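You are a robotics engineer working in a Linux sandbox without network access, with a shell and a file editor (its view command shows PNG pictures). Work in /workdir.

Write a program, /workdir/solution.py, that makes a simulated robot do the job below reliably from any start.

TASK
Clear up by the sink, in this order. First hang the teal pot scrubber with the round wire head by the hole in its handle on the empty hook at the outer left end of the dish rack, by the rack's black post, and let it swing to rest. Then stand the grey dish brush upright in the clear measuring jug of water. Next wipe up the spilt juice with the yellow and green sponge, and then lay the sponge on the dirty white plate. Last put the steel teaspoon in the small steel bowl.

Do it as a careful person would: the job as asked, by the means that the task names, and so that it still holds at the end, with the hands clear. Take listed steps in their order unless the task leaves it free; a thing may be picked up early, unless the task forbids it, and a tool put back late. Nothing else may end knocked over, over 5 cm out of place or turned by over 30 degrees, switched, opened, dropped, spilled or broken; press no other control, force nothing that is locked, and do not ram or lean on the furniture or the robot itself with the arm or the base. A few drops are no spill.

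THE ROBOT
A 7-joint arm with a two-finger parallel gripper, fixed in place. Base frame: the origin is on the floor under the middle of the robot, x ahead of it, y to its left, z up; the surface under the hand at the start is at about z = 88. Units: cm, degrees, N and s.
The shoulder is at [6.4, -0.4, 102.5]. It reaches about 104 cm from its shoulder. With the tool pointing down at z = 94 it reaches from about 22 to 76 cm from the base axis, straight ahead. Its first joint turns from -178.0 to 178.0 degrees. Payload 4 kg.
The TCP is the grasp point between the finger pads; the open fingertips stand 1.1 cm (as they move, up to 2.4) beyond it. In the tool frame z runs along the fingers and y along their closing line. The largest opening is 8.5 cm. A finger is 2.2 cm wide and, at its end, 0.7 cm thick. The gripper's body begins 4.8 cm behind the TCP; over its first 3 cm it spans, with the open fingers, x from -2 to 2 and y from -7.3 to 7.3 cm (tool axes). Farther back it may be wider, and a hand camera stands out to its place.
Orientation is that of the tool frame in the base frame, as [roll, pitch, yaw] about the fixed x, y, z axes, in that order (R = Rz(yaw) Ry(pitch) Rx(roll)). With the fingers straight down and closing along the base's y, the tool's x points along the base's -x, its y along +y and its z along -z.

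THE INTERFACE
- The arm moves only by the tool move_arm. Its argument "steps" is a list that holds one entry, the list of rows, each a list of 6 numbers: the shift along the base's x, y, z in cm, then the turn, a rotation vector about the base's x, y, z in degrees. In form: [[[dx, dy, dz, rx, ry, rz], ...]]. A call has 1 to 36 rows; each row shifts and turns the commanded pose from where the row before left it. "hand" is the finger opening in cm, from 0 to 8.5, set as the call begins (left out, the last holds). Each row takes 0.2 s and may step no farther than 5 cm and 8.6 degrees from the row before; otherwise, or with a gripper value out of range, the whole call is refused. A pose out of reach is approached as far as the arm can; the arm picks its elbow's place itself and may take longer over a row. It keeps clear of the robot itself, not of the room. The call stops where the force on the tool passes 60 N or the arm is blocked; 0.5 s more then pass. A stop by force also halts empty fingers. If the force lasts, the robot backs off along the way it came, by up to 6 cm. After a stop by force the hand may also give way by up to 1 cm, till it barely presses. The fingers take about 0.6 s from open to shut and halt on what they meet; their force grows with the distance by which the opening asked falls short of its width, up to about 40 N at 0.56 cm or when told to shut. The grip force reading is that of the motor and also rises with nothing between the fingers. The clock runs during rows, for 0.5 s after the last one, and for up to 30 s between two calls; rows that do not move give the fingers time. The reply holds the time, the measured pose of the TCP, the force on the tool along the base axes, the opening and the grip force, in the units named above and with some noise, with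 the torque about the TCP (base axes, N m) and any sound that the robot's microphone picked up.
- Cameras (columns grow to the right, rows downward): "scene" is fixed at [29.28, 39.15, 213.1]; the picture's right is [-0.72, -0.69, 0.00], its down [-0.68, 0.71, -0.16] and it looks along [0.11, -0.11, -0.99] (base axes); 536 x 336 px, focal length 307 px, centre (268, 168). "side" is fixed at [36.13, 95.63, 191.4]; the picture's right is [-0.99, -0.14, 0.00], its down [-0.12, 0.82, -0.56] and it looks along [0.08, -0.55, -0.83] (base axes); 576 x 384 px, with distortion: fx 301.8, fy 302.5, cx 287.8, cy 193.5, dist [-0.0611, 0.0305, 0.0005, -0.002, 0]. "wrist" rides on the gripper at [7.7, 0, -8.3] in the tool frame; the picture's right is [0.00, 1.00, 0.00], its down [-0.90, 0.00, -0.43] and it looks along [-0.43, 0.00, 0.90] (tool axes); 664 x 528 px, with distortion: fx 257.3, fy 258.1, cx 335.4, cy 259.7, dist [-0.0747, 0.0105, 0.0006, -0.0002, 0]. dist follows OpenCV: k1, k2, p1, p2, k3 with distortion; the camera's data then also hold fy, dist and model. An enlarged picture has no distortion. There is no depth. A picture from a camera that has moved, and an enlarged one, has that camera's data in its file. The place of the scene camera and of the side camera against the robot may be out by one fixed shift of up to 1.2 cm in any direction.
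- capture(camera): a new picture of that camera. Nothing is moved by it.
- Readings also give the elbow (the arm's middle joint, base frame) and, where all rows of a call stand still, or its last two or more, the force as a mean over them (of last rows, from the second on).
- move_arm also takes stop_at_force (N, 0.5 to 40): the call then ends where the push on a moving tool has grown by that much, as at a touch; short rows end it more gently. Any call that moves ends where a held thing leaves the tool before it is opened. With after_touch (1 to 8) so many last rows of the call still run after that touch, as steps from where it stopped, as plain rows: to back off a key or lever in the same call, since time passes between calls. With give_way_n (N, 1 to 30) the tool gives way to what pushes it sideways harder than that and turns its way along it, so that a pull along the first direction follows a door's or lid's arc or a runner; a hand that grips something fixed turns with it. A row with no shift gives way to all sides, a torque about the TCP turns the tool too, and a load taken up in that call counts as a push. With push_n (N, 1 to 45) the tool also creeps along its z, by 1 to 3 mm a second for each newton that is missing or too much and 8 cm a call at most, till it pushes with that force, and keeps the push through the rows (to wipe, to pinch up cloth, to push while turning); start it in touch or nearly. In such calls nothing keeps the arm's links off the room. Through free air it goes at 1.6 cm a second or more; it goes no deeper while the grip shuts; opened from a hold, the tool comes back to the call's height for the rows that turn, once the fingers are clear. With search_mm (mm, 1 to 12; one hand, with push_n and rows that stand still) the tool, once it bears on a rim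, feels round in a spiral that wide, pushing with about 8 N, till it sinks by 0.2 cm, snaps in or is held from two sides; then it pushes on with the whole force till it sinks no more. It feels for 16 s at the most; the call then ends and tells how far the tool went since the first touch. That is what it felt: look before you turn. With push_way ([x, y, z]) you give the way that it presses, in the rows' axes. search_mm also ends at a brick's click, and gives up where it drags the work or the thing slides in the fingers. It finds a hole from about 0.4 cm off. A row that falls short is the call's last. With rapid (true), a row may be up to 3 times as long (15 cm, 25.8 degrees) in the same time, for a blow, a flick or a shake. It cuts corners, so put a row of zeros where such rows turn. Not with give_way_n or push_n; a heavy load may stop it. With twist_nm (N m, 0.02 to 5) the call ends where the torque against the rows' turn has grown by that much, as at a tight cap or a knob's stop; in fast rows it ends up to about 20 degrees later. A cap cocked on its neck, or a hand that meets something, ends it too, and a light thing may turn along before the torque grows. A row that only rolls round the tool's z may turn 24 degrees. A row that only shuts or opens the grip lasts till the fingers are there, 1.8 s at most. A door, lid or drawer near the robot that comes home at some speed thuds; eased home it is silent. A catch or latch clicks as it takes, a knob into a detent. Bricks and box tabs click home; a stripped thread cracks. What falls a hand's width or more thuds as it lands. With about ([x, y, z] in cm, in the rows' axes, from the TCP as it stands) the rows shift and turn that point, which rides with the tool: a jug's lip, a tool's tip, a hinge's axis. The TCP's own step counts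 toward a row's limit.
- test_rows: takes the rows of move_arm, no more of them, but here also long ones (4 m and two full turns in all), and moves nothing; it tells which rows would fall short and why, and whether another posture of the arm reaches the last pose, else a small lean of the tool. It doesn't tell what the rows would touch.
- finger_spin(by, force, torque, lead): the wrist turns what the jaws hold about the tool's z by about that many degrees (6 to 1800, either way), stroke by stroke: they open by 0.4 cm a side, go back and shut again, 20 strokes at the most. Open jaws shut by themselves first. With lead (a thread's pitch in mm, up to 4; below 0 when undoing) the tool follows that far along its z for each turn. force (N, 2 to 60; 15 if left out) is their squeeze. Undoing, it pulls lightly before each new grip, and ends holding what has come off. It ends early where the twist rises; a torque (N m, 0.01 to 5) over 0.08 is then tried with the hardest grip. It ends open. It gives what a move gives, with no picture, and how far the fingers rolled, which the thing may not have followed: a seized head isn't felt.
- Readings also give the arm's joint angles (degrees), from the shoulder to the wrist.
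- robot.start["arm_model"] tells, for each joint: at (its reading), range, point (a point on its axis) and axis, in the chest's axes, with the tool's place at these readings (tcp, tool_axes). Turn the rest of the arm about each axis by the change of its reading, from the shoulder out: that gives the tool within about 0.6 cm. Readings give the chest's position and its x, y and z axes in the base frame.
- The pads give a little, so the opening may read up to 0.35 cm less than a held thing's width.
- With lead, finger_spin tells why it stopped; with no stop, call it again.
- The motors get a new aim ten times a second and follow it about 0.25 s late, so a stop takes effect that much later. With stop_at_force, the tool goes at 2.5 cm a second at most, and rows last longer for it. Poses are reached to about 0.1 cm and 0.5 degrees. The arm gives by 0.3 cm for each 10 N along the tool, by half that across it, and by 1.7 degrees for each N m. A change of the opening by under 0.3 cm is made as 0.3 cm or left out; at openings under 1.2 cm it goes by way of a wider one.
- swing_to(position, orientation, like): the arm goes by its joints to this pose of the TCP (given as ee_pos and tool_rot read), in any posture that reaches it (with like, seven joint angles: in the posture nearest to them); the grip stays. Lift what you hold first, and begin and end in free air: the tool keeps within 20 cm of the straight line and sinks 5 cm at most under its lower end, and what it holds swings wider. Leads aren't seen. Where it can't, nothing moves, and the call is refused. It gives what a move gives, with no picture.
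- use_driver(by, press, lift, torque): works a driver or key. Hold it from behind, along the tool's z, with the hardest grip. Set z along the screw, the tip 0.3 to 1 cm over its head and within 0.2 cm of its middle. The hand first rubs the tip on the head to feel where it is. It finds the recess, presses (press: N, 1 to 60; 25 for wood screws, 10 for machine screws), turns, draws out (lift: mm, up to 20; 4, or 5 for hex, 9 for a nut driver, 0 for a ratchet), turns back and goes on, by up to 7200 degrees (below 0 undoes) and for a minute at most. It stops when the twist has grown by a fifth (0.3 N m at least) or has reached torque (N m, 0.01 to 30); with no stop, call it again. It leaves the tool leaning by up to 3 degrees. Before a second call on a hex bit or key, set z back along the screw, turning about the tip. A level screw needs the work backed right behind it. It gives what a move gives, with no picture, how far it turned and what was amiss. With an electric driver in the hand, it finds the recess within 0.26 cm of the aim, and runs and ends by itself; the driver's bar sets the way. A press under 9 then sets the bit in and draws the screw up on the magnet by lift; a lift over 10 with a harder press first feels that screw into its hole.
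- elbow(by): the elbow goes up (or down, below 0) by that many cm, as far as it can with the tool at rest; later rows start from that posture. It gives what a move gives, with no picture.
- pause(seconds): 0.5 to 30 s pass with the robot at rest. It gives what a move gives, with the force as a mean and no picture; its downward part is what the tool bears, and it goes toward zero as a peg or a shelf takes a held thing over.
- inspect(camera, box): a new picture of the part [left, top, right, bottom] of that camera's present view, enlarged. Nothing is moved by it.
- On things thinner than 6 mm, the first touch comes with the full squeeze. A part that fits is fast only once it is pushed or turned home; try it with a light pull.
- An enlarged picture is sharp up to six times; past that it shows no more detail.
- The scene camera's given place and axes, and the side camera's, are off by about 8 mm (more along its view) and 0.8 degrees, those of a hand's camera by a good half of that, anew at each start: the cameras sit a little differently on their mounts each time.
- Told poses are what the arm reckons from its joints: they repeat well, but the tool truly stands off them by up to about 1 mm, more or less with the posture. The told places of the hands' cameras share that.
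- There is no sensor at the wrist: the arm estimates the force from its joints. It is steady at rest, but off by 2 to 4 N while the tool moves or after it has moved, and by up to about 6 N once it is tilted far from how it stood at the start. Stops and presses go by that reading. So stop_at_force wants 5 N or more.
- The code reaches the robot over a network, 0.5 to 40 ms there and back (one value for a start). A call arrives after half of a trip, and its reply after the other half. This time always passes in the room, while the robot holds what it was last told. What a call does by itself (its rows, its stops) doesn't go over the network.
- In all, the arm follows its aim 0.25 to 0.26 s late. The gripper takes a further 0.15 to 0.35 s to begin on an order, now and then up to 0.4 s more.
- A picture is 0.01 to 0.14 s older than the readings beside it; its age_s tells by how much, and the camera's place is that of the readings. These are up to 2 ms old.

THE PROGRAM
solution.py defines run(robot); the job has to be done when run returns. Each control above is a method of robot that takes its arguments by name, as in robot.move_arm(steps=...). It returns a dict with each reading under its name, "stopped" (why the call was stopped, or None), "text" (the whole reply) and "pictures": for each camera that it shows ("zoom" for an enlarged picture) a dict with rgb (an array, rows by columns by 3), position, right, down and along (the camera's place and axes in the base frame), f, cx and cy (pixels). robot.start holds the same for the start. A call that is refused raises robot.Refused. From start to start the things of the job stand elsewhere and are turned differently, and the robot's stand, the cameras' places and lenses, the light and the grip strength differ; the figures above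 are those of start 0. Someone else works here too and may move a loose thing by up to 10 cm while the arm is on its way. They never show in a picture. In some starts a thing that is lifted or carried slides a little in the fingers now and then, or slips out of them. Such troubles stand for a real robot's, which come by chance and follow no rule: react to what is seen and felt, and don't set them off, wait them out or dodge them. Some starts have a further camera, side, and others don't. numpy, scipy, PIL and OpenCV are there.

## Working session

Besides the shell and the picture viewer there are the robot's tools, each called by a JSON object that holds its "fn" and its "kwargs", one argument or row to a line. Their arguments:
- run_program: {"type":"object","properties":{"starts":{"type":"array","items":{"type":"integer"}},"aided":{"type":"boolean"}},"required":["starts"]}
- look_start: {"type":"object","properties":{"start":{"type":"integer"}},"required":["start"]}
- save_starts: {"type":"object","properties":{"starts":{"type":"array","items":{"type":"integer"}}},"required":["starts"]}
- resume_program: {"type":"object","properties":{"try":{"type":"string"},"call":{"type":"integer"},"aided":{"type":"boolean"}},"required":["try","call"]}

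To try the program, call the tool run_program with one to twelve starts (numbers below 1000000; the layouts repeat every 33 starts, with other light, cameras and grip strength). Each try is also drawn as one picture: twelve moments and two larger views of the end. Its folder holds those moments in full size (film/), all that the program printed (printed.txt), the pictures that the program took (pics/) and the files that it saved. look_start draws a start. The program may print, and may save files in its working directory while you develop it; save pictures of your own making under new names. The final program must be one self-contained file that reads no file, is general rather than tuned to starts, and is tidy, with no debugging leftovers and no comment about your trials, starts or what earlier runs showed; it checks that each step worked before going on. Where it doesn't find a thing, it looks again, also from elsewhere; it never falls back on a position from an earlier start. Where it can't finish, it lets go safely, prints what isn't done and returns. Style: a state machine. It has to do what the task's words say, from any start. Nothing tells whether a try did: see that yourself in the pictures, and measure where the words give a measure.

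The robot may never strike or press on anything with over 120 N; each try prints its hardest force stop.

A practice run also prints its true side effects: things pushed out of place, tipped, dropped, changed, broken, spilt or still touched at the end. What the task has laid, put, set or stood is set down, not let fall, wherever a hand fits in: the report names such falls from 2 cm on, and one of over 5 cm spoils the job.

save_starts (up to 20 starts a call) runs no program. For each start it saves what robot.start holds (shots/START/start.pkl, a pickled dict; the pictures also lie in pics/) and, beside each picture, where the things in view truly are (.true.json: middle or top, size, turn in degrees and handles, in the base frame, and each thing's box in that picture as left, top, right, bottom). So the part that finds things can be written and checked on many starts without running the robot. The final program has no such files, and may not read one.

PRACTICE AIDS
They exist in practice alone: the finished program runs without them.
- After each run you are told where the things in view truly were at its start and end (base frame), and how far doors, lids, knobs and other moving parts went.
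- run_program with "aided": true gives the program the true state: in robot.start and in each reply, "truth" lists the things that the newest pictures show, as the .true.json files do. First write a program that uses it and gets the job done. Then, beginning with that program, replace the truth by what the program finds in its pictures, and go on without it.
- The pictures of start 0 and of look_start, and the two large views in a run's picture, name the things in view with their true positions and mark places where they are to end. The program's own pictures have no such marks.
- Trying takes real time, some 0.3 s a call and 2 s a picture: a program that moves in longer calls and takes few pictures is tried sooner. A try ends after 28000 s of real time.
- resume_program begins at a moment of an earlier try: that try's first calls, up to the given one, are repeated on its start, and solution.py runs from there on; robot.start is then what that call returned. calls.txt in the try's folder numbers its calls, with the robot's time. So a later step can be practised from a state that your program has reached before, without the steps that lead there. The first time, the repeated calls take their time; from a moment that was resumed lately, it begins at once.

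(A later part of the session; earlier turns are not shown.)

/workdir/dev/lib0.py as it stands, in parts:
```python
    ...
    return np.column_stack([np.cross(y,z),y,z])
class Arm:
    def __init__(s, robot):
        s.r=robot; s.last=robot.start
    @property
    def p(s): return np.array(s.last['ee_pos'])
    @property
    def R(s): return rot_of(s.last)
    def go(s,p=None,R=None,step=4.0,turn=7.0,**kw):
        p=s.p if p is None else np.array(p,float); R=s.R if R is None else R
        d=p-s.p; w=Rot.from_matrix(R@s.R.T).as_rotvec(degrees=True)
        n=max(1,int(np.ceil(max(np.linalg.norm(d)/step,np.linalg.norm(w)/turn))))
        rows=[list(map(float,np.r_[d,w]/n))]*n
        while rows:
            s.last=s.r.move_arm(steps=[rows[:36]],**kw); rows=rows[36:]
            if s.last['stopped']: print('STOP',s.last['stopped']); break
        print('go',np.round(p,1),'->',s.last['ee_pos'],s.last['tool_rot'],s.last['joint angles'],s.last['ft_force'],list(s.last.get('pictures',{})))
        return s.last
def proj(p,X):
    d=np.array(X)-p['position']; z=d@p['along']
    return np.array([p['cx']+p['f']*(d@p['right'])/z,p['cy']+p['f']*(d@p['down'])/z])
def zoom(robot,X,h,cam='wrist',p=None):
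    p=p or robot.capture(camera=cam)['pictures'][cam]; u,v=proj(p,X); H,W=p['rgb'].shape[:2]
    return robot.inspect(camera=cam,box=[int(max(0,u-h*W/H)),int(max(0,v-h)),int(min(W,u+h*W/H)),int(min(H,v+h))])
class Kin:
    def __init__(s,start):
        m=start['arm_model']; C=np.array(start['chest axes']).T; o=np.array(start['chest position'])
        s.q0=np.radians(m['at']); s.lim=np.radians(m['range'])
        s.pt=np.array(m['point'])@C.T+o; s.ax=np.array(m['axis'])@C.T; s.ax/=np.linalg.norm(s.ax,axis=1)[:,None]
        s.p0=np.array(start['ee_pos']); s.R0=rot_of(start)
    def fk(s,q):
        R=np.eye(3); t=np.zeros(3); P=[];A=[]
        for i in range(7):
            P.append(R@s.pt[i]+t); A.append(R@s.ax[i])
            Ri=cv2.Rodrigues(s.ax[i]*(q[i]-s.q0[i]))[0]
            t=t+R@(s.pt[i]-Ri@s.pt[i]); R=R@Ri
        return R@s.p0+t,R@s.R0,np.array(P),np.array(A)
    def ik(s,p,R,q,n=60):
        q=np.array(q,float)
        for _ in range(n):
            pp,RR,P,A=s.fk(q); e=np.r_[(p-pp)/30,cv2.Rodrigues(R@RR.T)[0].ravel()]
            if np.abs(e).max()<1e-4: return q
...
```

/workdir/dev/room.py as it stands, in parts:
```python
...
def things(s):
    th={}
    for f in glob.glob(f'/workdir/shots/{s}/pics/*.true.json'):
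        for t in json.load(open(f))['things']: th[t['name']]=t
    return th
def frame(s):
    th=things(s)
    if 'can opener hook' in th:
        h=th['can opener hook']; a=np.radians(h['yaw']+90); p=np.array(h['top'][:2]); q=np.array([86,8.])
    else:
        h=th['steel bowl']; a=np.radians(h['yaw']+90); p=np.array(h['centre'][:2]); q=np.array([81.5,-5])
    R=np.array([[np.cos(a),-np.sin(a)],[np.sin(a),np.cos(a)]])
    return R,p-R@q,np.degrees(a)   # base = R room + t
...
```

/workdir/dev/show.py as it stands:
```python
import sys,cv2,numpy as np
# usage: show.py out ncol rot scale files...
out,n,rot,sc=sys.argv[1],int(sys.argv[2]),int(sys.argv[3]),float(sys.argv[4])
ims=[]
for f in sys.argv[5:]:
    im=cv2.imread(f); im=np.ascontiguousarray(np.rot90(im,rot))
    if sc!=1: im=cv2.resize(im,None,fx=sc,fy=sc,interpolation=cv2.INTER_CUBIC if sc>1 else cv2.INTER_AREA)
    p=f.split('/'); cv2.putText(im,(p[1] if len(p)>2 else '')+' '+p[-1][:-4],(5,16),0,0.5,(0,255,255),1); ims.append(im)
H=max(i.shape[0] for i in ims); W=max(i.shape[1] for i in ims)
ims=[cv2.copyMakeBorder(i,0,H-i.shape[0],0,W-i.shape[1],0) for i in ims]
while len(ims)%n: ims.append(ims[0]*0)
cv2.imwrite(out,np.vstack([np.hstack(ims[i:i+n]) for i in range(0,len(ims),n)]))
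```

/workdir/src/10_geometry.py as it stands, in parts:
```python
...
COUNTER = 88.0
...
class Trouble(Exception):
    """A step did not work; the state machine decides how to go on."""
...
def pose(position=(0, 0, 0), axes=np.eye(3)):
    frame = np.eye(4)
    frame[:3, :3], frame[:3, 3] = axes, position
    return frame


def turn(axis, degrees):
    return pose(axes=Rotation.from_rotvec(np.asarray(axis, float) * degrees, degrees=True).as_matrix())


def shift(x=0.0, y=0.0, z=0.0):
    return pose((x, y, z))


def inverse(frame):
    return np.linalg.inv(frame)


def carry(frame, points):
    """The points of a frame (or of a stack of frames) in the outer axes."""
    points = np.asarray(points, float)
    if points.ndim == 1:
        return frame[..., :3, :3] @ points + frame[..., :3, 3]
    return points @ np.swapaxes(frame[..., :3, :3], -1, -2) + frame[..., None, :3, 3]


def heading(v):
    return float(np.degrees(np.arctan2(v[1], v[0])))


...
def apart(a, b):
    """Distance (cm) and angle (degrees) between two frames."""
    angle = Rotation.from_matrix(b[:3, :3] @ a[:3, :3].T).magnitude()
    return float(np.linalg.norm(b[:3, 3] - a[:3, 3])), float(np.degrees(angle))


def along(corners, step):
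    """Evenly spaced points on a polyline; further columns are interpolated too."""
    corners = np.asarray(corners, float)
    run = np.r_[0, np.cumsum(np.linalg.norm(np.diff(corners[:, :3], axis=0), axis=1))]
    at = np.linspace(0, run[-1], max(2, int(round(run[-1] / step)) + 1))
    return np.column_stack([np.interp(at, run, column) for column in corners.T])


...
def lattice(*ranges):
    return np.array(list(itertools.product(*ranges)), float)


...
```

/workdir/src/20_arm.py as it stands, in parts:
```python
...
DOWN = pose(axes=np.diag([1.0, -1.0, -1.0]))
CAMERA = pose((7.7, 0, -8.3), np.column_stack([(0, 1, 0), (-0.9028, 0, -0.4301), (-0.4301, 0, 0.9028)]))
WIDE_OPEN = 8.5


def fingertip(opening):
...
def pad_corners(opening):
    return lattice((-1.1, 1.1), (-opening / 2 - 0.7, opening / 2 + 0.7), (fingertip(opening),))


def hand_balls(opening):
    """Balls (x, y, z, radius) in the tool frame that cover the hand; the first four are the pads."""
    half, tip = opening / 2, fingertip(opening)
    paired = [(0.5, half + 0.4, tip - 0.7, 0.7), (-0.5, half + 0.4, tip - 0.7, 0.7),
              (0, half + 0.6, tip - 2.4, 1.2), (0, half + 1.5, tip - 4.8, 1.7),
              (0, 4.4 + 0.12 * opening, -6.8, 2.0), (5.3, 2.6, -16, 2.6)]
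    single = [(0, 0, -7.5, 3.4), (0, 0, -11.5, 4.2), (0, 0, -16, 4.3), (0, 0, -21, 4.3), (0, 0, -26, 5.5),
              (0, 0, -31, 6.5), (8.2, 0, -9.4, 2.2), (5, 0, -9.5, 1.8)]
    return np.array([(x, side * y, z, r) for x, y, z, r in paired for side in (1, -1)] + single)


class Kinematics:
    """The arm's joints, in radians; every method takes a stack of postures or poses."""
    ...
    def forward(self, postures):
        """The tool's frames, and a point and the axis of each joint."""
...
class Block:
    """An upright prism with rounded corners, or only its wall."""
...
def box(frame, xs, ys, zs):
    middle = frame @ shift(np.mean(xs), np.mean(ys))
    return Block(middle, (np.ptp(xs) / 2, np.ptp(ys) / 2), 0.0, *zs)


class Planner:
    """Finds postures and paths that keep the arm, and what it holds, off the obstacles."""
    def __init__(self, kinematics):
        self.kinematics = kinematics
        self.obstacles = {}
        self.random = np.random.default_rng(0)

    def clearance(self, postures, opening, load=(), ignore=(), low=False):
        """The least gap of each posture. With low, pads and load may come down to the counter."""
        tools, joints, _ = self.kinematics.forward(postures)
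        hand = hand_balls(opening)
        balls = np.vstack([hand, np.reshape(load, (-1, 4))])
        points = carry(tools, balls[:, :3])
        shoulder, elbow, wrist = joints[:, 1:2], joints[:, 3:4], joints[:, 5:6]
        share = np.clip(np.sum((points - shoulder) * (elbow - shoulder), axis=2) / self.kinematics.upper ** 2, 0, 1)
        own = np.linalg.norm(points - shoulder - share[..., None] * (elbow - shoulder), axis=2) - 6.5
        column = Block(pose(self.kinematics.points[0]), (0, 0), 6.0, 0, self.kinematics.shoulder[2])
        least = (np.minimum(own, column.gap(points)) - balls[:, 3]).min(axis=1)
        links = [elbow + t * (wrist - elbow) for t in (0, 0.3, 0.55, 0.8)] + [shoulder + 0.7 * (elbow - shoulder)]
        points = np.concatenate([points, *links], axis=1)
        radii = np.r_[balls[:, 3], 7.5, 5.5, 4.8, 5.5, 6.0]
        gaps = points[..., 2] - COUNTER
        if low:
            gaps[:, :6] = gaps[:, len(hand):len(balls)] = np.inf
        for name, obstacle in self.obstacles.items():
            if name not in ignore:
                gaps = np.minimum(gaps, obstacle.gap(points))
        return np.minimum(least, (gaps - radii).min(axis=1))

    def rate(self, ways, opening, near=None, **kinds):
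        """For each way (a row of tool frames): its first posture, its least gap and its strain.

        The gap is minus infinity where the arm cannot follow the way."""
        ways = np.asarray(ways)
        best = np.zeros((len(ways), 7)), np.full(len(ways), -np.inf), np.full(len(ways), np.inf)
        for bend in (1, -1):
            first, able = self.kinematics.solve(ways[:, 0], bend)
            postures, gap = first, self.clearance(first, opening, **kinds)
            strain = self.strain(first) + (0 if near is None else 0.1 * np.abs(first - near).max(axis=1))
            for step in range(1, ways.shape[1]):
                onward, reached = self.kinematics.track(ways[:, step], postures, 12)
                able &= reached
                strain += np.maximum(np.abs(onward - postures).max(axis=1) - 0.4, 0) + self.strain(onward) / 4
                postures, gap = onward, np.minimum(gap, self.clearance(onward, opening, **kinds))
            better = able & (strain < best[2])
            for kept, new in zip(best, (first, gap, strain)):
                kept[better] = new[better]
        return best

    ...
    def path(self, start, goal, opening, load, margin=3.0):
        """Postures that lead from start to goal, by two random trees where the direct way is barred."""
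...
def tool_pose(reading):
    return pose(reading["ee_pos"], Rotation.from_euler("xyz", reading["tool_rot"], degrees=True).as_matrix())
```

View /workdir/view/a.png

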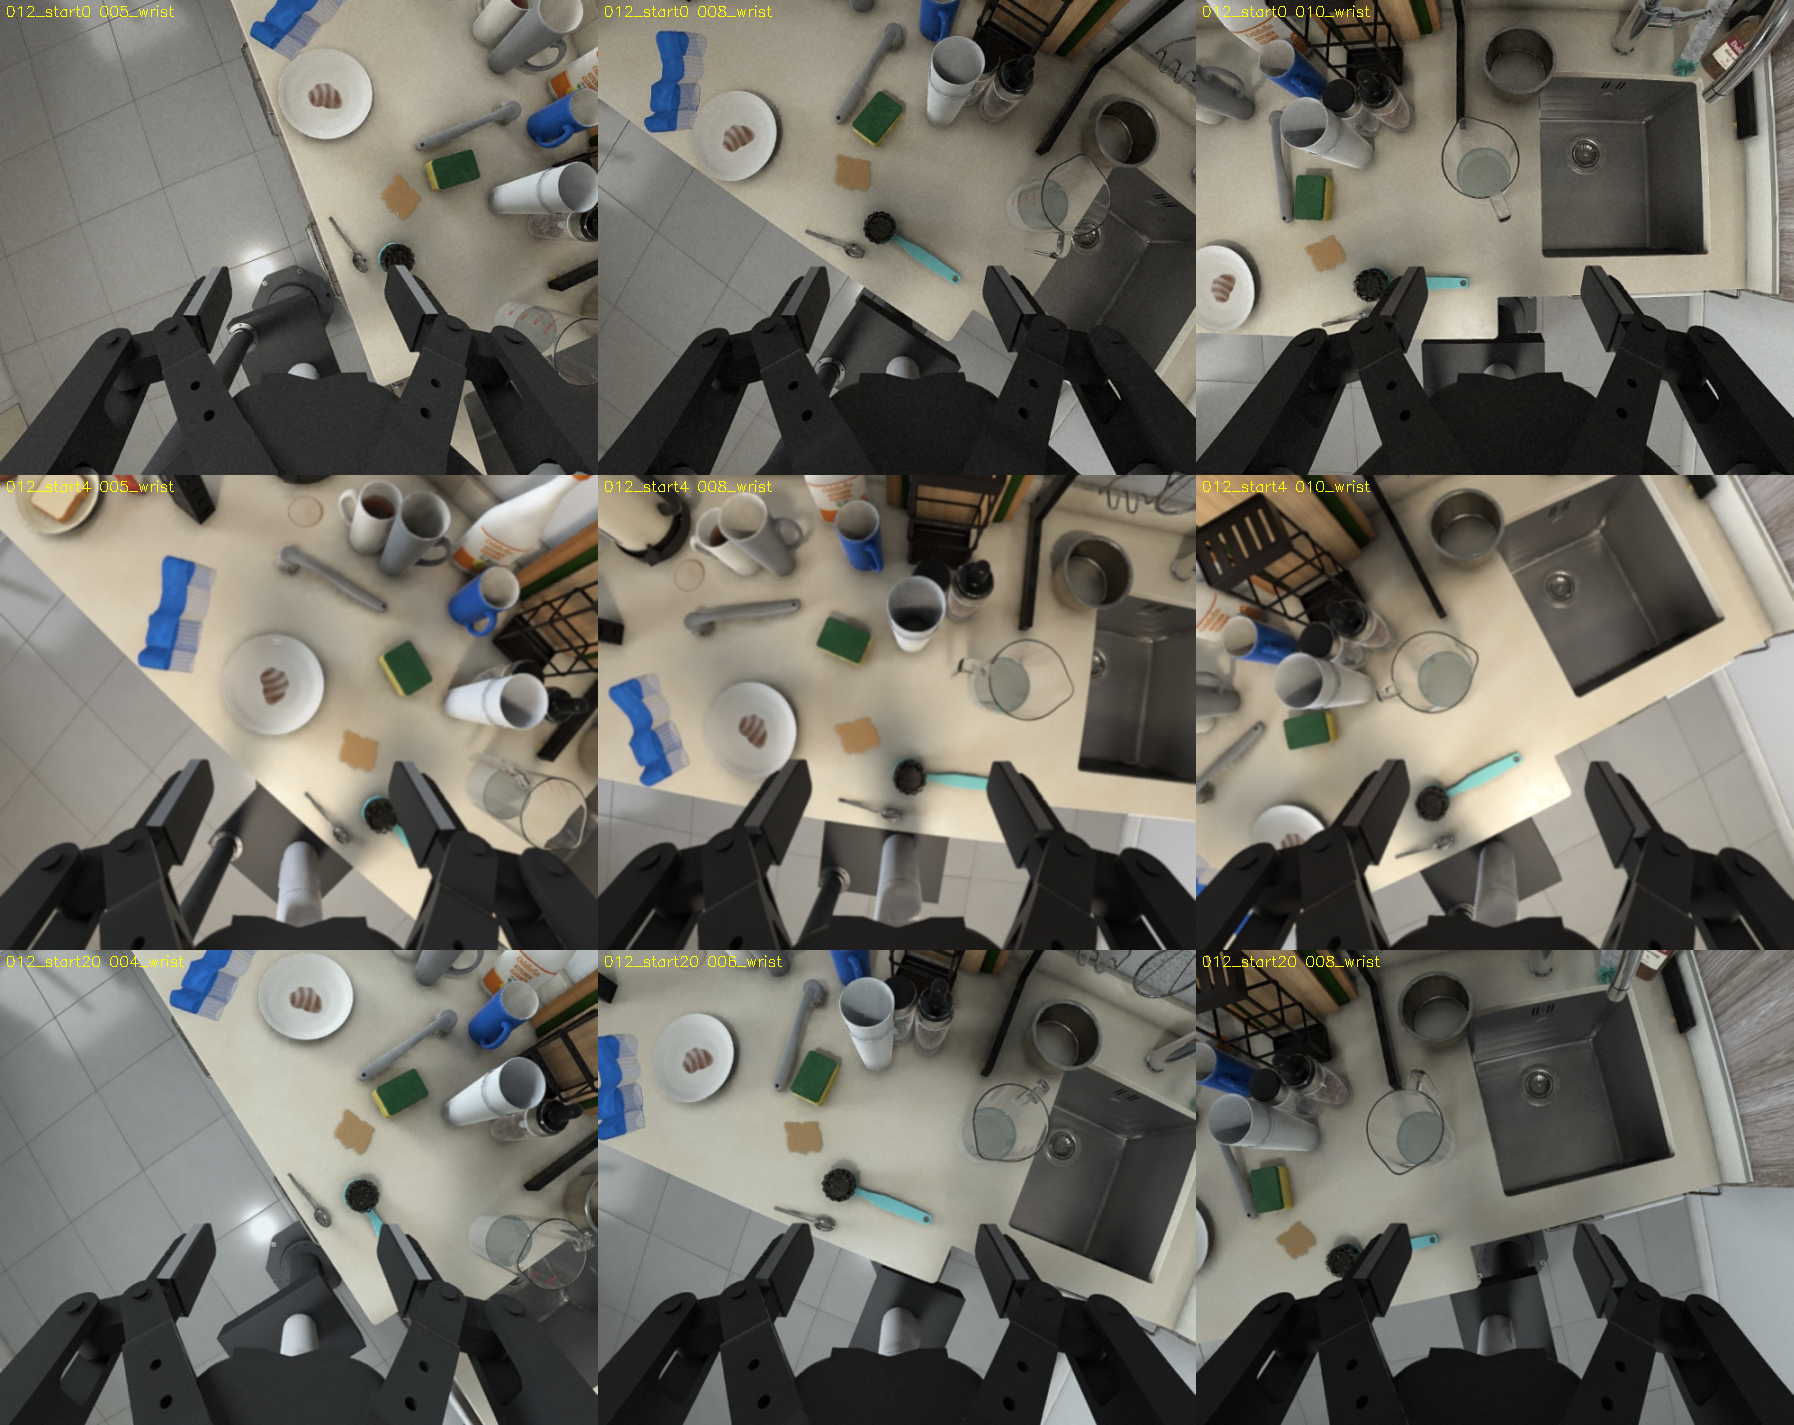

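```bash
cd /workdir && ls runs/005_start0/pics/*.png | xargs -n1 basename | tr '\n' ' '; python dev/show.py view/a.png 3 0 0.8 runs/005_start0/pics/*_zoom.png; python - <<'E'
import sys; sys.path.insert(0,'dev')
from room import *
for s in range(33):
    R,t,a=frame(s); th=things(s); c=np.array(th['sponge']['corners'])[:,:2]; m=c.mean(0)
    e=[c[1]-c[0],c[2]-c[1]]; L=max(e,key=np.linalg.norm); v=m-(6,0)
    rel=(np.degrees(np.arctan2(L[1],L[0])-np.arctan2(v[1],v[0]))+90)%180-90
    b=th['dish brush']; h=np.array(b['handles'][0][:2])-(6,0); p=np.array(th['lunch plate']['centre'][:2])-(6,0); sp=np.array(th['teaspoon']['centre'][:2])-(6,0)
    print(s,'sponge r %.0f rel %.0f'%(np.linalg.norm(v),rel),'| brush handle r %.0f rel %.0f'%(np.linalg.norm(h),(b['yaw']-np.degrees(np.arctan2(h[1],h[0]))+180)%360-180),'| plate r %.0f'%np.linalg.norm(p),'| spoon r %.0f rel %.0f'%(np.linalg.norm(sp),(th['teaspoon']['yaw']-np.degrees(np.arctan2(sp[1],sp[0]))+180)%360-180))
E
```

```text
000_scene.png 000_side.png 000_wrist.png 003_zoom.png 007_zoom.png 008_zoom.png 011_wrist.png 012_zoom.png 015_wrist.png 016_zoom.png 019_wrist.png 020_zoom.png 023_wrist.png 024_zoom.png 026_wrist.png 027_zoom.png 0 sponge r 63 rel -43 | brush handle r 69 rel -42 | plate r 71 | spoon r 40 rel -134
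1 sponge r 68 rel 52 | brush handle r 75 rel 52 | plate r 67 | spoon r 38 rel 23
2 sponge r 70 rel -29 | brush handle r 72 rel -40 | plate r 83 | spoon r 40 rel -142
3 sponge r 76 rel 15 | brush handle r 65 rel -39 | plate r 65 | spoon r 40 rel -2
4 sponge r 54 rel 55 | brush handle r 65 rel 75 | plate r 46 | spoon r 19 rel -123
5 sponge r 67 rel -40 | brush handle r 72 rel -40 | plate r 64 | spoon r 46 rel -139
6 sponge r 77 rel 26 | brush handle r 87 rel -135 | plate r 63 | spoon r 38 rel -141
7 sponge r 70 rel -2 | brush handle r 62 rel -36 | plate r 57 | spoon r 36 rel 40
8 sponge r 72 rel 10 | brush handle r 69 rel -42 | plate r 70 | spoon r 52 rel 58
9 sponge r 70 rel -49 | brush handle r 76 rel -48 | plate r 82 | spoon r 55 rel -131
10 sponge r 63 rel -43 | brush handle r 75 rel 69 | plate r 66 | spoon r 38 rel 25
11 sponge r 62 rel -39 | brush handle r 67 rel -39 | plate r 72 | spoon r 36 rel -133
12 sponge r 57 rel 67 | brush handle r 65 rel -39 | plate r 66 | spoon r 35 rel -160
13 sponge r 70 rel -39 | brush handle r 62 rel -36 | plate r 64 | spoon r 38 rel 109
14 sponge r 57 rel -35 | brush handle r 62 rel -36 | plate r 76 | spoon r 40 rel -180
15 sponge r 60 rel -39 | brush handle r 65 rel -39 | plate r 67 | spoon r 41 rel 114
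16 sponge r 63 rel -43 | brush handle r 69 rel -42 | plate r 69 | spoon r 37 rel -158
17 sponge r 63 rel -43 | brush handle r 69 rel -42 | plate r 77 | spoon r 45 rel 175
18 sponge r 63 rel -43 | brush handle r 69 rel -42 | plate r 78 | spoon r 42 rel -42
19 sponge r 64 rel 44 | brush handle r 78 rel 45 | plate r 74 | spoon r 35 rel -140
20 sponge r 63 rel -41 | brush handle r 69 rel -41 | plate r 81 | spoon r 38 rel -139
21 sponge r 69 rel -38 | brush handle r 85 rel -160 | plate r 70 | spoon r 45 rel -139
22 sponge r 63 rel -43 | brush handle r 69 rel -42 | plate r 66 | spoon r 46 rel -33
23 sponge r 63 rel -43 | brush handle r 69 rel -42 | plate r 83 | spoon r 53 rel -144
24 sponge r 63 rel -43 | brush handle r 79 rel 42 | plate r 73 | spoon r 47 rel -98
25 sponge r 46 rel -22 | brush handle r 50 rel -25 | plate r 40 | spoon r 17 rel -121
26 sponge r 72 rel -73 | brush handle r 92 rel -136 | plate r 71 | spoon r 43 rel 48
27 sponge r 77 rel 10 | brush handle r 65 rel -39 | plate r 60 | spoon r 46 rel 121
28 sponge r 64 rel 37 | brush handle r 71 rel -36 | plate r 68 | spoon r 40 rel -140
29 sponge r 46 rel -22 | brush handle r 60 rel 31 | plate r 42 | spoon r 16 rel 106
30 sponge r 57 rel -35 | brush handle r 62 rel -36 | plate r 66 | spoon r 37 rel -149
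31 sponge r 87 rel 12 | brush handle r 72 rel -40 | plate r 69 | spoon r 36 rel 43
32 sponge r 85 rel -35 | brush handle r 72 rel -40 | plate r 67 | spoon r 44 rel 22
```

View /workdir/view/a.png

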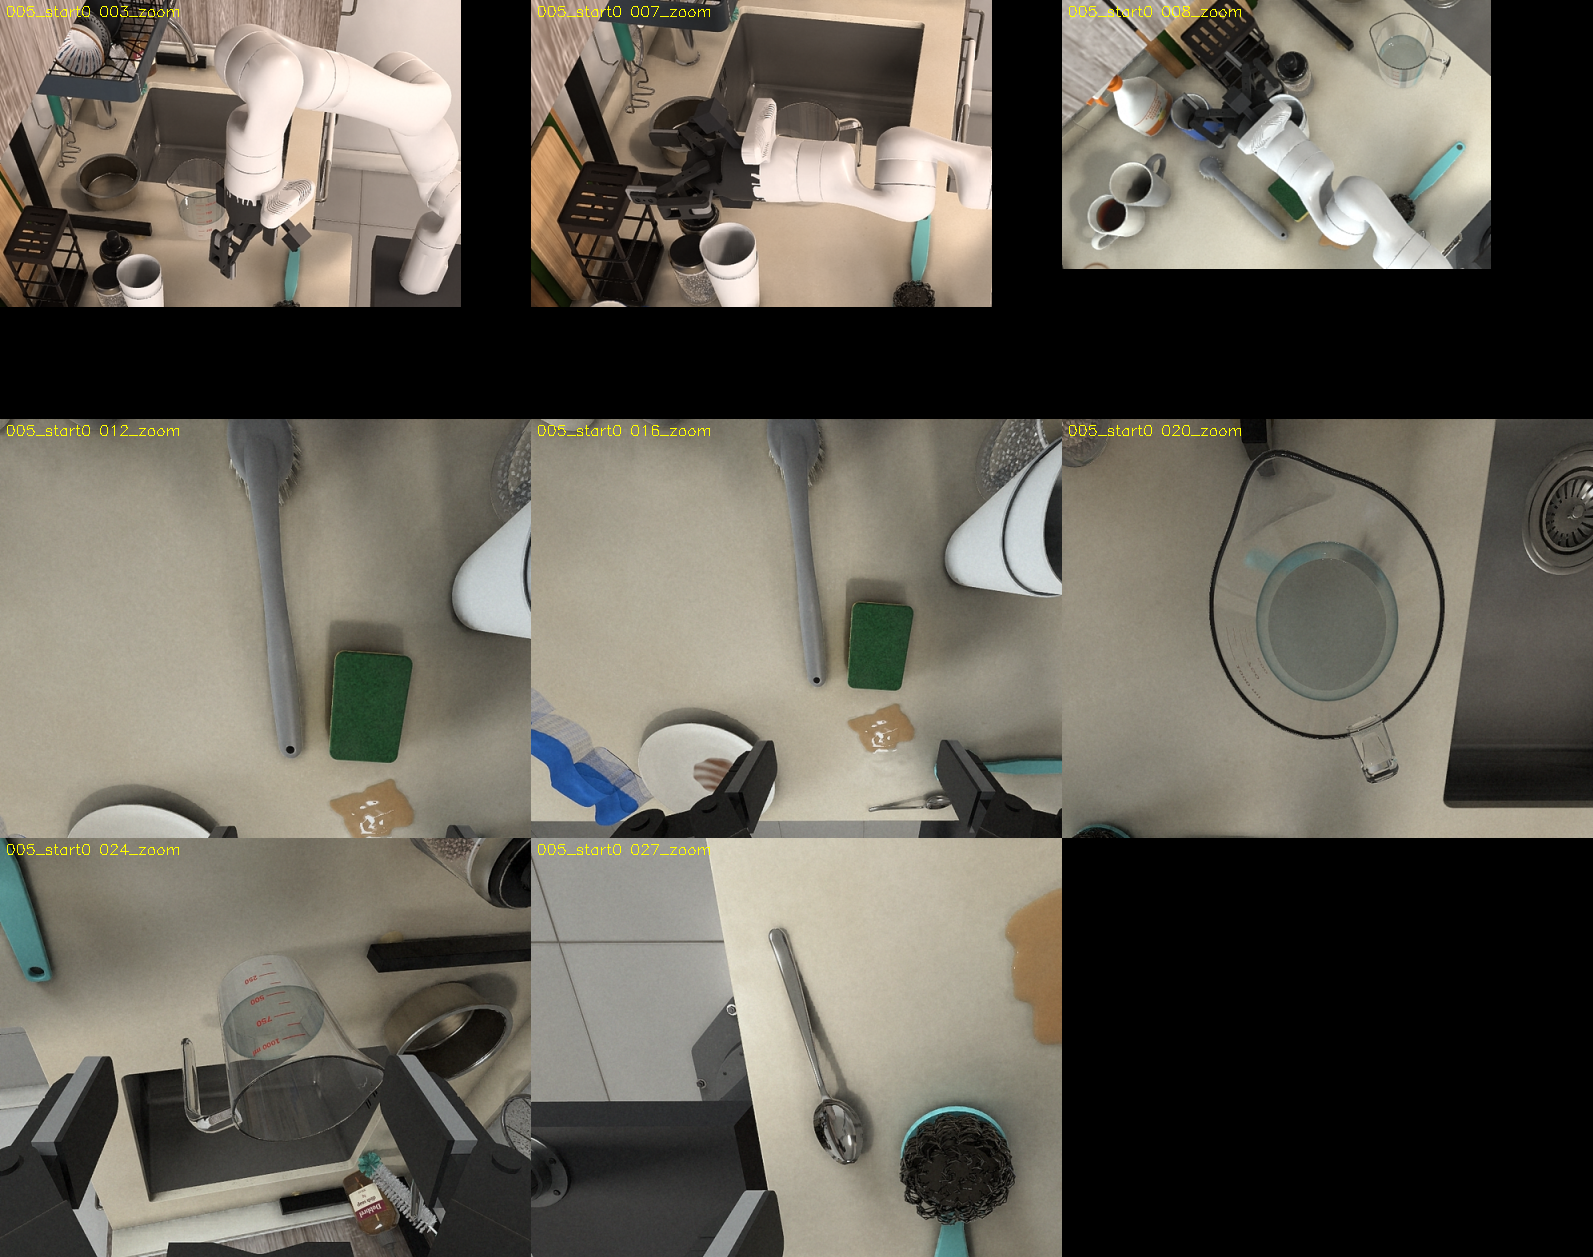

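```bash
cd /workdir && python - <<'E'
import re
s=open('src/20_arm.py').read()
old=s[s.index('    def clearance('):s.index('    def rate(')]
new='''    def clearance(self, postures, opening, load=(), touching=()):
        """The least gap of each posture. Pads and load may come up to what is named in touching."""
        tools, joints, _ = self.kinematics.forward(postures)
        balls = np.vstack([np.reshape(load, (-1, 4)), hand_balls(opening)])
        points = carry(tools, balls[:, :3])
        shoulder, elbow, wrist = joints[:, 1:2], joints[:, 3:4], joints[:, 5:6]
        share = np.clip(np.sum((points - shoulder) * (elbow - shoulder), axis=2) / self.kinematics.upper ** 2, 0, 1)
        own = np.linalg.norm(points - shoulder - share[..., None] * (elbow - shoulder), axis=2) - 6.5
        column = Block(pose(self.kinematics.points[0]), (0, 0), 6.0, 0, self.kinematics.shoulder[2])
        least = (np.minimum(own, column.gap(points)) - balls[:, 3]).min(axis=1)
        links = [elbow + t * (wrist - elbow) for t in (0, 0.3, 0.55, 0.8)] + [shoulder + 0.7 * (elbow - shoulder)]
        points = np.concatenate([points, *links], axis=1)
        radii = np.r_[balls[:, 3], 7.5, 5.5, 4.8, 5.5, 6.0]
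        for name, obstacle in self.obstacles.items():
            first = len(load) + PAD_BALLS if name in touching else 0
            least = np.minimum(least, (obstacle.gap(points[:, first:]) - radii[first:]).min(axis=1))
        return least

'''
s=s.replace(old,new)
s=s.replace('''WIDE_OPEN = 8.5
''','''WIDE_OPEN = 8.5
PAD_BALLS = 6
''').replace('the first four are the pads.','the pads come first.')
s=s.replace('''        self.obstacles = {}
''','''        self.obstacles = {"counter": box(pose(), (-300, 300), (-300, 300), (0, COUNTER)),
                          "mast": Block(shift(-3, 18), (0, 0), 3.0, 0, 150),
                          "mast head": Block(shift(0, 17), (5, 5), 2.0, 150, 160)}
''')
s+='''

class Arm:
    """Moves the real arm, keeps its latest readings and knows what it holds."""

    def __init__(self, robot):
        self.robot, self.reading = robot, robot.start
        self.kinematics = Kinematics(robot.start)
        self.planner = Planner(self.kinematics)
        self.held, self.in_hand = None, pose()

    @property
    def tool(self):
        return tool_pose(self.reading)

    @property
    def posture(self):
        return np.radians(self.reading["joint angles"])

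    @property
    def opening(self):
        return float(np.clip(self.reading["grip_width"], 0, WIDE_OPEN))

    @property
    def load(self):
        return self.held.balls_in(self.in_hand) if self.held else ()

    def note(self, reading):
        """Keeps a reply, and tells whether the move was stopped."""
        self.reading = reading
        if self.held and not self.held.fits(self.opening):
            name, self.held = self.held.name, None
            raise Trouble(f"the {name} slipped out of the fingers")
        return bool(reading["stopped"])

    def pause(self, seconds):
        self.note(self.robot.pause(seconds=seconds))

    def fingers(self, opening):
        self.note(self.robot.move_arm(steps=[[[0.0] * 6]], hand=float(opening)))

    def glide(self, *frames, step=2.5, **options):
        """Goes on straight lines through the frames, and tells whether it was stopped on the way."""
        rows, last = [], self.tool
        for frame in frames:
            distance, angle = apart(last, frame)
            count = int(max(distance / step, angle / (2 * step))) + 1
            swing = Rotation.from_matrix(frame[:3, :3] @ last[:3, :3].T).as_rotvec(degrees=True)
            rows += [(np.r_[frame[:3, 3] - last[:3, 3], swing] / count).tolist()] * count
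            last = frame
        return any(self.note(self.robot.move_arm(steps=[rows[first:first + 36]], **options))
                   for first in range(0, len(rows), 36))

    def go(self, *frames, **options):
        """Glides where nothing is to be touched."""
        if self.glide(*frames, **options):
            raise Trouble(f"the arm was stopped: {self.reading['stopped']}")
        if apart(self.tool, frames[-1])[0] > 1.0:
            raise Trouble("the arm fell short of its goal")

    def travel(self, goal):
        """Goes to a posture by a path that clears all known obstacles."""
        for corner in self.planner.path(self.posture, goal, self.opening, self.load):
            start = self.posture
            pieces = int(np.abs(corner - start).max() / np.radians(45)) + 1
            for posture in np.linspace(start, corner, pieces + 1)[1:]:
                self.swing(posture)

    def swing(self, posture):
        frames = self.kinematics.forward(np.linspace(self.posture, posture, 7)[1:])[0]
        try:
            stopped = self.note(self.robot.swing_to(
                position=frames[-1, :3, 3].tolist(), like=np.degrees(posture).tolist(),
                orientation=Rotation.from_matrix(frames[-1, :3, :3]).as_euler("xyz", degrees=True).tolist()))
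        except self.robot.Refused:
            stopped = self.glide(*frames)
        if stopped:
            raise Trouble(f"the arm was stopped: {self.reading['stopped']}")
'''
open('src/20_arm.py','w').write(s)
E
cat > src/30_things.py <<'E'


# ---------------------------------------------------------------- the things and the ways to handle them

@dataclass(frozen=True, eq=False)
class Utensil:
    """A thing to be picked up. Its frame lies on the counter, with x toward its working end."""
    name: str
    balls: np.ndarray
    width: float
    height: float
    floor: float
    squeeze: float
    widths: tuple

    def balls_in(self, frame):
        return np.column_stack([carry(frame, self.balls[:, :3]), self.balls[:, 3]])

    def fits(self, opening):
        return self.widths[0] < opening < self.widths[1]

    @property
    def opening(self):
        return min(self.width + 2.3, WIDE_OPEN)

    def grasps(self, spots, tilts, leans=(0,), sides=(0, 180)):
        """Tool frames in the thing's frame, with their parameters. A positive tilt points to the working end."""
        choices, frames = lattice(spots, tilts, leans, sides), []
        for spot, tilt, lean, side in choices:
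            frame = turn(X, lean) @ turn(Y, -tilt) @ DOWN @ turn(Z, side)
            corners = np.vstack([pad_corners(self.opening), pad_corners(self.width)])
            z = self.floor - carry(frame, corners)[:, 2].min()
            x, y = frame[:2, 2] * (self.height - z) / frame[2, 2]
            frames.append(shift(spot - x, -y, z) @ frame)
        return np.array(frames), choices


@dataclass
class Balls:
    balls: np.ndarray

    def gap(self, points):
        return (np.linalg.norm(points[..., None, :] - self.balls[:, :3], axis=-1) - self.balls[:, 3]).min(axis=-1)


SCRUBBER = Utensil("pot scrubber", np.vstack([along([(0, 0, 0.4, 1.15), (15, 0, 0.4, 1.2)], 2), (19.2, 0, 1.4, 3.5)]),
                   width=2.5, height=0.4, floor=0.15, squeeze=0.0, widths=(1.2, 3.2))
BRUSH = Utensil("dish brush", along([(-11.7, 0, 0.6, 0.9), (-7, 0, 1.3, 1.25), (5, 0, 3, 1), (7.5, 0, 2.1, 2.1),
                                     (10, 0, 2, 2.5)], 2),
                width=2.5, height=1.3, floor=0.25, squeeze=0.0, widths=(0.9, 3.2))
SPONGE = Utensil("sponge", lattice((-2.9, 0, 2.9), (-1.4, 1.4), (1.6,), (1.8,)),
                 width=6.0, height=2.0, floor=0.9, squeeze=5.0, widths=(2.5, 6.6))
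SPOON = Utensil("teaspoon", np.vstack([along([(-6.5, 0, 0.5, 0.6), (2, 0, 0.7, 0.5)], 1.5), (4.8, 0, 0.7, 1.6)]),
                width=0.8, height=0.7, floor=0.1, squeeze=0.0, widths=(0.15, 1.6))

JUG_RADIUS, JUG_HEIGHT = 6.0, 14.5
BOWL_RADIUS, BOWL_HEIGHT = 6.75, 5.3
PLATE_RADIUS, PLATE_HEIGHT = 10.0, 2.0


def furniture(rack):
    """The dish rack, with the wall, cupboard and tap that go with it. Its frame is at the free end of its foot."""
    return {"wall": box(rack, (27.5, 60), (-200, 200), (0, 250)),
            "cupboard": box(rack, (-7, 30), (-200, 200), (152, 250)),
            "shelf": box(rack, (-1.5, 24), (-80, -0.6), (122, 152)),
            "foot": box(rack, (0, 24), (-1, 1), (COUNTER, COUNTER + 2.6)),
            "post": box(rack, (20.3, 24), (-1, 1), (COUNTER, 145)),
            "hanging utensils": box(rack, (15.5, 24), (-70, -4), (101, 122)),
            "tap": box(rack, (-6.5, 24), (-39, -33), (COUNTER, 122))}


def backed(frames, distance, rise=0.0):
    """Tool frames drawn back along the fingers, and raised."""
    return shift(z=rise) @ frames @ shift(z=-distance)


def brush_ways(jug):
    """Brush frames from above the jug down to leaning on its rim, away from the spout."""
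    head, ways = shift(-10, 0, -2), []
    for side, roll in lattice(range(-120, 121, 40), range(0, 360, 30)):
        upright = turn(Y, 90) @ turn(X, roll) @ head
        toward = jug @ turn(Z, side)
        ways.append([toward @ shift(z=JUG_HEIGHT + 7) @ upright, toward @ shift(z=4) @ upright,
                     toward @ shift(0.8, 0, 3.2) @ turn(Y, 17) @ upright])
    return np.array(ways)


def spoon_ways(bowl):
    """Spoon frames from above the bowl down to lying with the tip inside and the handle on the rim."""
    ways = []
    for side, roll in lattice(range(0, 360, 20), range(-45, 46, 15)):
        lying = bowl @ turn(Z, side) @ shift(3.8, 0, 0.6) @ turn(Y, 26) @ shift(-6.3, 0, -0.5) @ turn(X, roll)
        ways.append([shift(z=BOWL_HEIGHT + 2) @ lying, shift(z=2.5) @ lying, lying])
    return np.array(ways)


def laying_ways(spot, height):
    """Frames of a flat thing from above a spot down onto it, turned every way."""
    return np.array([[spot @ shift(z=height + rise) @ turn(Z, yaw) for rise in (8, 0)] for yaw in range(0, 360, 15)])
E
cat > dev/mech.py <<'E'


def run(robot):
    arm = Arm(robot); pl = arm.planner; T = {}
    def truth(r):
        for t in r.get('truth', []): T[t['name']] = t
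    def snap(cam='wrist'):
        r = robot.capture(camera=cam); truth(r); return r['pictures'][cam]
    def fr(t, d=0): return shift(*t['centre'][:2], COUNTER) @ turn(Z, t['yaw']) @ shift(d)
    def show(*names):
        for n in names: print('  ', n, {k: v for k, v in T[n].items() if k in ('centre', 'yaw', 'tilt', 'foot_top_z', 'top_z')})
    truth(robot.start)
    rack = fr(T['steel bowl']) @ turn(Z, 90) @ shift(-11.5, 12.2); rack[2, 3] = 0
    pl.obstacles.update(furniture(rack))
    pl.obstacles['jars'] = box(rack, (-10, 25), (9, 40), (COUNTER, 108.5))
    pl.obstacles['mugs'] = box(rack, (0, 25), (50, 70), (COUNTER, 100))
    def best(ways, opening, extra=0, **k):
        q, gap, strain = pl.rate(ways, opening, near=arm.posture, **k)
        cost = strain + extra - 0.5 * np.minimum(gap, 4); i = int(np.argmin(cost))
        print('best', i, 'of', len(ways), 'able', np.isfinite(gap).sum(), 'gap %.1f strain %.2f' % (gap[i], strain[i]), np.degrees(q[i]).round())
        return i, q[i]
    def view(p):
        ways = [[shift(*p[:2], COUNTER) @ turn(Z, a) @ turn(Y, -t) @ DOWN @ turn(Z, s) @ shift(z=-22)] for a, t, s in lattice(range(0, 360, 30), (10, 25, 40), (0,))]
        i, q = best(ways, 8.5, load=arm.load); arm.travel(q); return snap()
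    def pick(kind, F, G, extra):
        W = F @ G; ways = np.stack([backed(W, 10), W, backed(W, 7, 3)], 1)
        i, q = best(ways, kind.opening, extra, touching=('counter',))
        arm.travel(q); snap(); arm.fingers(kind.opening)
        arm.go(backed(W[i], 1.5)); print('touch', arm.glide(W[i], step=0.3, stop_at_force=7))
        arm.fingers(kind.squeeze); arm.pause(0.5); print('width', arm.opening, arm.reading['finger_force'])
        arm.held, arm.in_hand = kind, inverse(arm.tool) @ F
        arm.go(ways[i, 2]); snap(); return i
    def place(thing_ways, touching, opening):
        W = thing_ways @ inverse(arm.in_hand); ways = np.concatenate([W, backed(W[:, -1:], 7, 1)], 1)
        i, q = best(ways, opening, load=arm.load, touching=touching)
        arm.travel(q); snap(); arm.go(*ways[i, 1:-2], shift(z=0.8) @ ways[i, -2]); snap()
        print('touch', arm.glide(shift(z=-0.4) @ ways[i, -2], step=0.15, stop_at_force=5), (arm.tool[:3, 3] - ways[i, -2][:3, 3]).round(2), arm.reading['ft_force'])
        snap(); arm.held = None; arm.fingers(opening); arm.pause(0.5); snap(); arm.go(ways[i, -1], step=1.5); snap()
    view(carry(rack, (-15, 0, 0)))
    show('measuring jug'); jug = fr(T['measuring jug'], -1.4)
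    pl.obstacles['jug'] = Block(jug, (0, 0), 6.2, COUNTER, COUNTER + JUG_HEIGHT)
    pl.obstacles['jug handle'] = box(jug, (5.5, 10), (-1, 1), (COUNTER, COUNTER + JUG_HEIGHT))
    G, c = BRUSH.grasps((-7,), (20, 30, 40), (0,), (0,))
    pick(BRUSH, fr(T['dish brush']), G, np.abs(c[:, 1] - 30) / 30); show('dish brush')
    place(brush_ways(jug), ('jug', 'counter', 'jug handle'), 5.0); arm.pause(1.5); snap('scene'); show('dish brush', 'measuring jug')
    pl.obstacles['brush'] = Block(jug, (0, 0), 9, COUNTER, COUNTER + 25)
    cs = np.array(T['sponge']['corners'])[:, :2]; L = max([cs[1] - cs[0], cs[2] - cs[1]], key=np.linalg.norm)
    G, c = SPONGE.grasps((0,), (-25, 25))
    pick(SPONGE, shift(*cs.mean(0), COUNTER) @ turn(Z, heading(L)), G, 0); show('sponge')
    stain = rack @ shift(-27, 30.8, COUNTER)
    W = laying_ways(stain @ shift(0, 0), 0) @ inverse(arm.in_hand)
    i, q = best(W, 6, load=arm.load, touching=('counter',)); arm.travel(q); snap()
    S = laying_ways(stain, 0)[i, 1]; H = inverse(arm.in_hand)
    arm.go(S @ shift(0, -6, 1) @ H)
    for z in (0.2, 0, -0.2, -0.4):
        arm.glide(S @ shift(0, -6, z) @ H, step=0.3); arm.pause(0.6); print(z, arm.reading['ft_force'], arm.opening, (arm.tool[:3, 3] - (S @ shift(0, -6, z) @ H)[:3, 3]).round(2))
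    for y in (6, -6, 6):
        arm.glide(S @ shift(0, y, -0.4) @ H, step=1.0); print(y, arm.reading['ft_force'], arm.opening)
        arm.go(S @ shift(0, y, 9) @ H); snap(); show('sponge'); arm.go(S @ shift(0, y, 0.5) @ H); arm.glide(S @ shift(0, y, -0.4) @ H, step=0.3)
    arm.go(S @ shift(0, y, 9) @ H); snap('scene')
    place(laying_ways(fr(T['lunch plate']), 0.6), ('counter',), 8.5); show('sponge', 'lunch plate')
    G, c = SPOON.grasps((-3.0,), (0,))
    pick(SPOON, fr(T['teaspoon']), G, 0); show('teaspoon')
    bowl = fr(T['steel bowl']); pl.obstacles['bowl'] = Block(bowl, (0, 0), 6.6, COUNTER, COUNTER + BOWL_HEIGHT, hollow=True)
    place(spoon_ways(bowl), ('bowl', 'counter'), 2.2); show('teaspoon', 'steel bowl')
    print(arm.reading['clock'])
E
cat src/10_geometry.py src/20_arm.py src/30_things.py dev/mech.py > solution.py; python -c "import solution"
```

```text
(no output)
```

{"fn": "run_program", "kwargs": {
  "starts": [0],
  "aided": true
}}

```text
start 0: the program ran to its end; ended at 146 s after 111 calls; force stops 0; side effects: none; picture: runs/014_start0/film.png
truly, at the start (base frame, cm): pot scrubber middle [36.5, 17.9, 89.4], turned 0.0 degrees; can opener hook top [86.0, 8.0, 116.7], turned -90.0 degrees; dish brush middle [62.5, 47.2, 90.0], turned 1.0 degrees; sponge middle [55.0, 39.5, 89.6]; lunch plate middle [35.2, 64.2, 89.0], turned -67.0 degrees; teaspoon middle [28.4, 32.8, 88.7], turned -78.0 degrees; steel bowl middle [81.5, -5.0, 90.7], turned -90.0 degrees; plastic beaker middle [64.5, 29.6, 97.7], turned -90.0 degrees
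truly, at the end (base frame, cm): pot scrubber middle [36.5, 17.9, 89.4], turned 0.0 degrees; can opener hook top [86.0, 8.0, 116.7], turned -90.0 degrees; dish brush middle [59.2, -0.1, 99.8], turned 103.0 degrees; jug top [58.2, 2.3, 88.4], turned -157.0 degrees; sponge middle [35.3, 64.3, 90.2]; lunch plate middle [35.2, 64.2, 89.0], turned -67.0 degrees; teaspoon middle [80.5, -2.5, 91.8], turned -67.0 degrees; steel bowl middle [81.4, -4.8, 90.7], turned -88.0 degrees; measuring jug middle [56.9, 1.7, 95.2], turned -157.0 degrees; potato masher middle [87.2, -0.6, 111.8], turned -90.0 degrees; mesh skimmer middle [94.7, -15.8, 108.3], turned -90.0 degrees; salt jar lid middle [72.1, 20.7, 98.3], turned -90.0 degrees; salt spoon middle [72.1, 20.7, 97.6], turned -115.0 degrees; salt jar middle [72.1, 20.7, 93.2], turned -90.0 degrees; tap spout middle [79.2, -29.5, 114.0], turned to 0.0 degrees (shut 0.0, open 35.0); patterned bowl middle [79.6, -5.9, 127.3], turned 94.0 degrees
truly, parts that move: spray bottle trigger turns from 0 (shut) to 20 (open) degrees: -0 at the start, -0 to -0 on the way, -0 at the end; cutlery drawer slides from 0 (shut) to 420 (open) mm: 0 at the start, 0 to 0 on the way, 0 at the end; utensil drawer slides from 0 (shut) to 420 (open) mm: 0 at the start, 0 to 0 on the way, 0 at the end; tea drawer slides from 0 (shut) to 420 (open) mm: 0 at the start, 0 to 0 on the way, 0 at the end; kettle switch turns from 0 (shut) to 14 (open) degrees: 0 at the start, 0 to 0 on the way, 0 at the end; tap spout turns from 0 (shut) to 35 (open) degrees: 0 at the start, 0 to 0 on the way, 0 at the end; tap lever turns from 0 (shut) to 48 (open) degrees: 0 at the start, 0 to 0 on the way, 0 at the end
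best 9 of 36 able 25 gap 7.0 strain 0.09 [ -2.  25.   0.  66. -10.  89.  93.]
   measuring jug {'centre': [56.9, 1.7, 95.2], 'yaw': -157.0, 'tilt': 0, 'foot_top_z': [88.0, 102.5]}
best 2 of 3 able 3 gap 3.1 strain 0.25 [  65.   35.    0.   84. -133.  -52.   89.]
touch False
width 2.48 40.2
   dish brush {'centre': [58.0, 47.2, 98.3], 'yaw': 1.0, 'tilt': 0, 'foot_top_z': [96.3, 100.3]}
best 65 of 84 able 30 gap 4.7 strain 0.38 [  30.   13.    0.   69. -132.  -85.  -75.]
touch True [ 0.02  0.01 -0.06] [0.7, -2.1, 1.1]
   dish brush {'centre': [59.2, -0.1, 99.8], 'yaw': 103.0, 'tilt': 59, 'foot_top_z': [88.0, 111.6]}
   measuring jug {'centre': [56.9, 1.7, 95.2], 'yaw': -157.0, 'tilt': 0, 'foot_top_z': [88.0, 102.5]}
best 0 of 4 able 2 gap 3.9 strain 0.07 [  52.   31.   -0.   78. -156.  -59.  -67.]
touch False
width 5.12 4.8
   sponge {'centre': [52.1, 39.7, 98.4], 'top_z': 100.1}
best 12 of 24 able 20 gap 4.1 strain 0.03 [  58.   23.    0.   93. -153.  -53.  -73.]
0.2 [0.6, -0.3, 0.7] 5.12 [ 0.04 -0.04  0.05]
0 [0.3, 0.3, 2.8] 5.12 [ 0.01 -0.    0.03]
-0.2 [-0.1, 0.2, 3.6] 5.12 [0.07 0.01 0.1 ]
-0.4 [0.8, -0.2, 4.7] 5.12 [0.01 0.02 0.1 ]
6 [-0.1, 3.6, 5.1] 5.12
   sponge {'centre': [43.2, 31.7, 98.0], 'top_z': 99.7}
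-6 [0.6, -3.7, 5.2] 5.12
   sponge {'centre': [43.1, 44.1, 98.0], 'top_z': 99.7}
6 [-0.7, 2.9, 4.7] 5.12
   sponge {'centre': [43.1, 31.7, 98.1], 'top_z': 99.8}
best 18 of 24 able 11 gap 5.2 strain 0.09 [  74.   46.   -0.   52. -159.  -68.  -57.]
touch False [ 0.03  0.09 -0.09] [-0.1, -2.1, 3.1]
   sponge {'centre': [35.3, 64.3, 90.2], 'top_z': 91.8}
   lunch plate {'centre': [35.2, 64.2, 89.0], 'yaw': -67.0, 'tilt': 0, 'foot_top_z': [88.0, 90.0]}
best 0 of 2 able 2 gap 2.1 strain 0.27 [  59.   17.    0.   94.   -0.   69. -136.]
touch False
width 0.84 39.6
   teaspoon {'centre': [28.4, 32.8, 98.8], 'yaw': -78.0, 'tilt': 2, 'foot_top_z': [97.9, 99.6]}
best 13 of 126 able 41 gap -1.3 strain 0.18 [-18.  44.   0.  69. -57.  54. -33.]
touch True [-0.08 -0.07  0.73] [-2.6, -2.5, 1.1]
   teaspoon {'centre': [80.5, -2.5, 91.8], 'yaw': -67.0, 'tilt': 29, 'foot_top_z': [87.7, 95.8]}
   steel bowl {'centre': [81.4, -4.8, 90.7], 'yaw': -88.0, 'tilt': 0, 'foot_top_z': [88.0, 93.3]}
145.9
```

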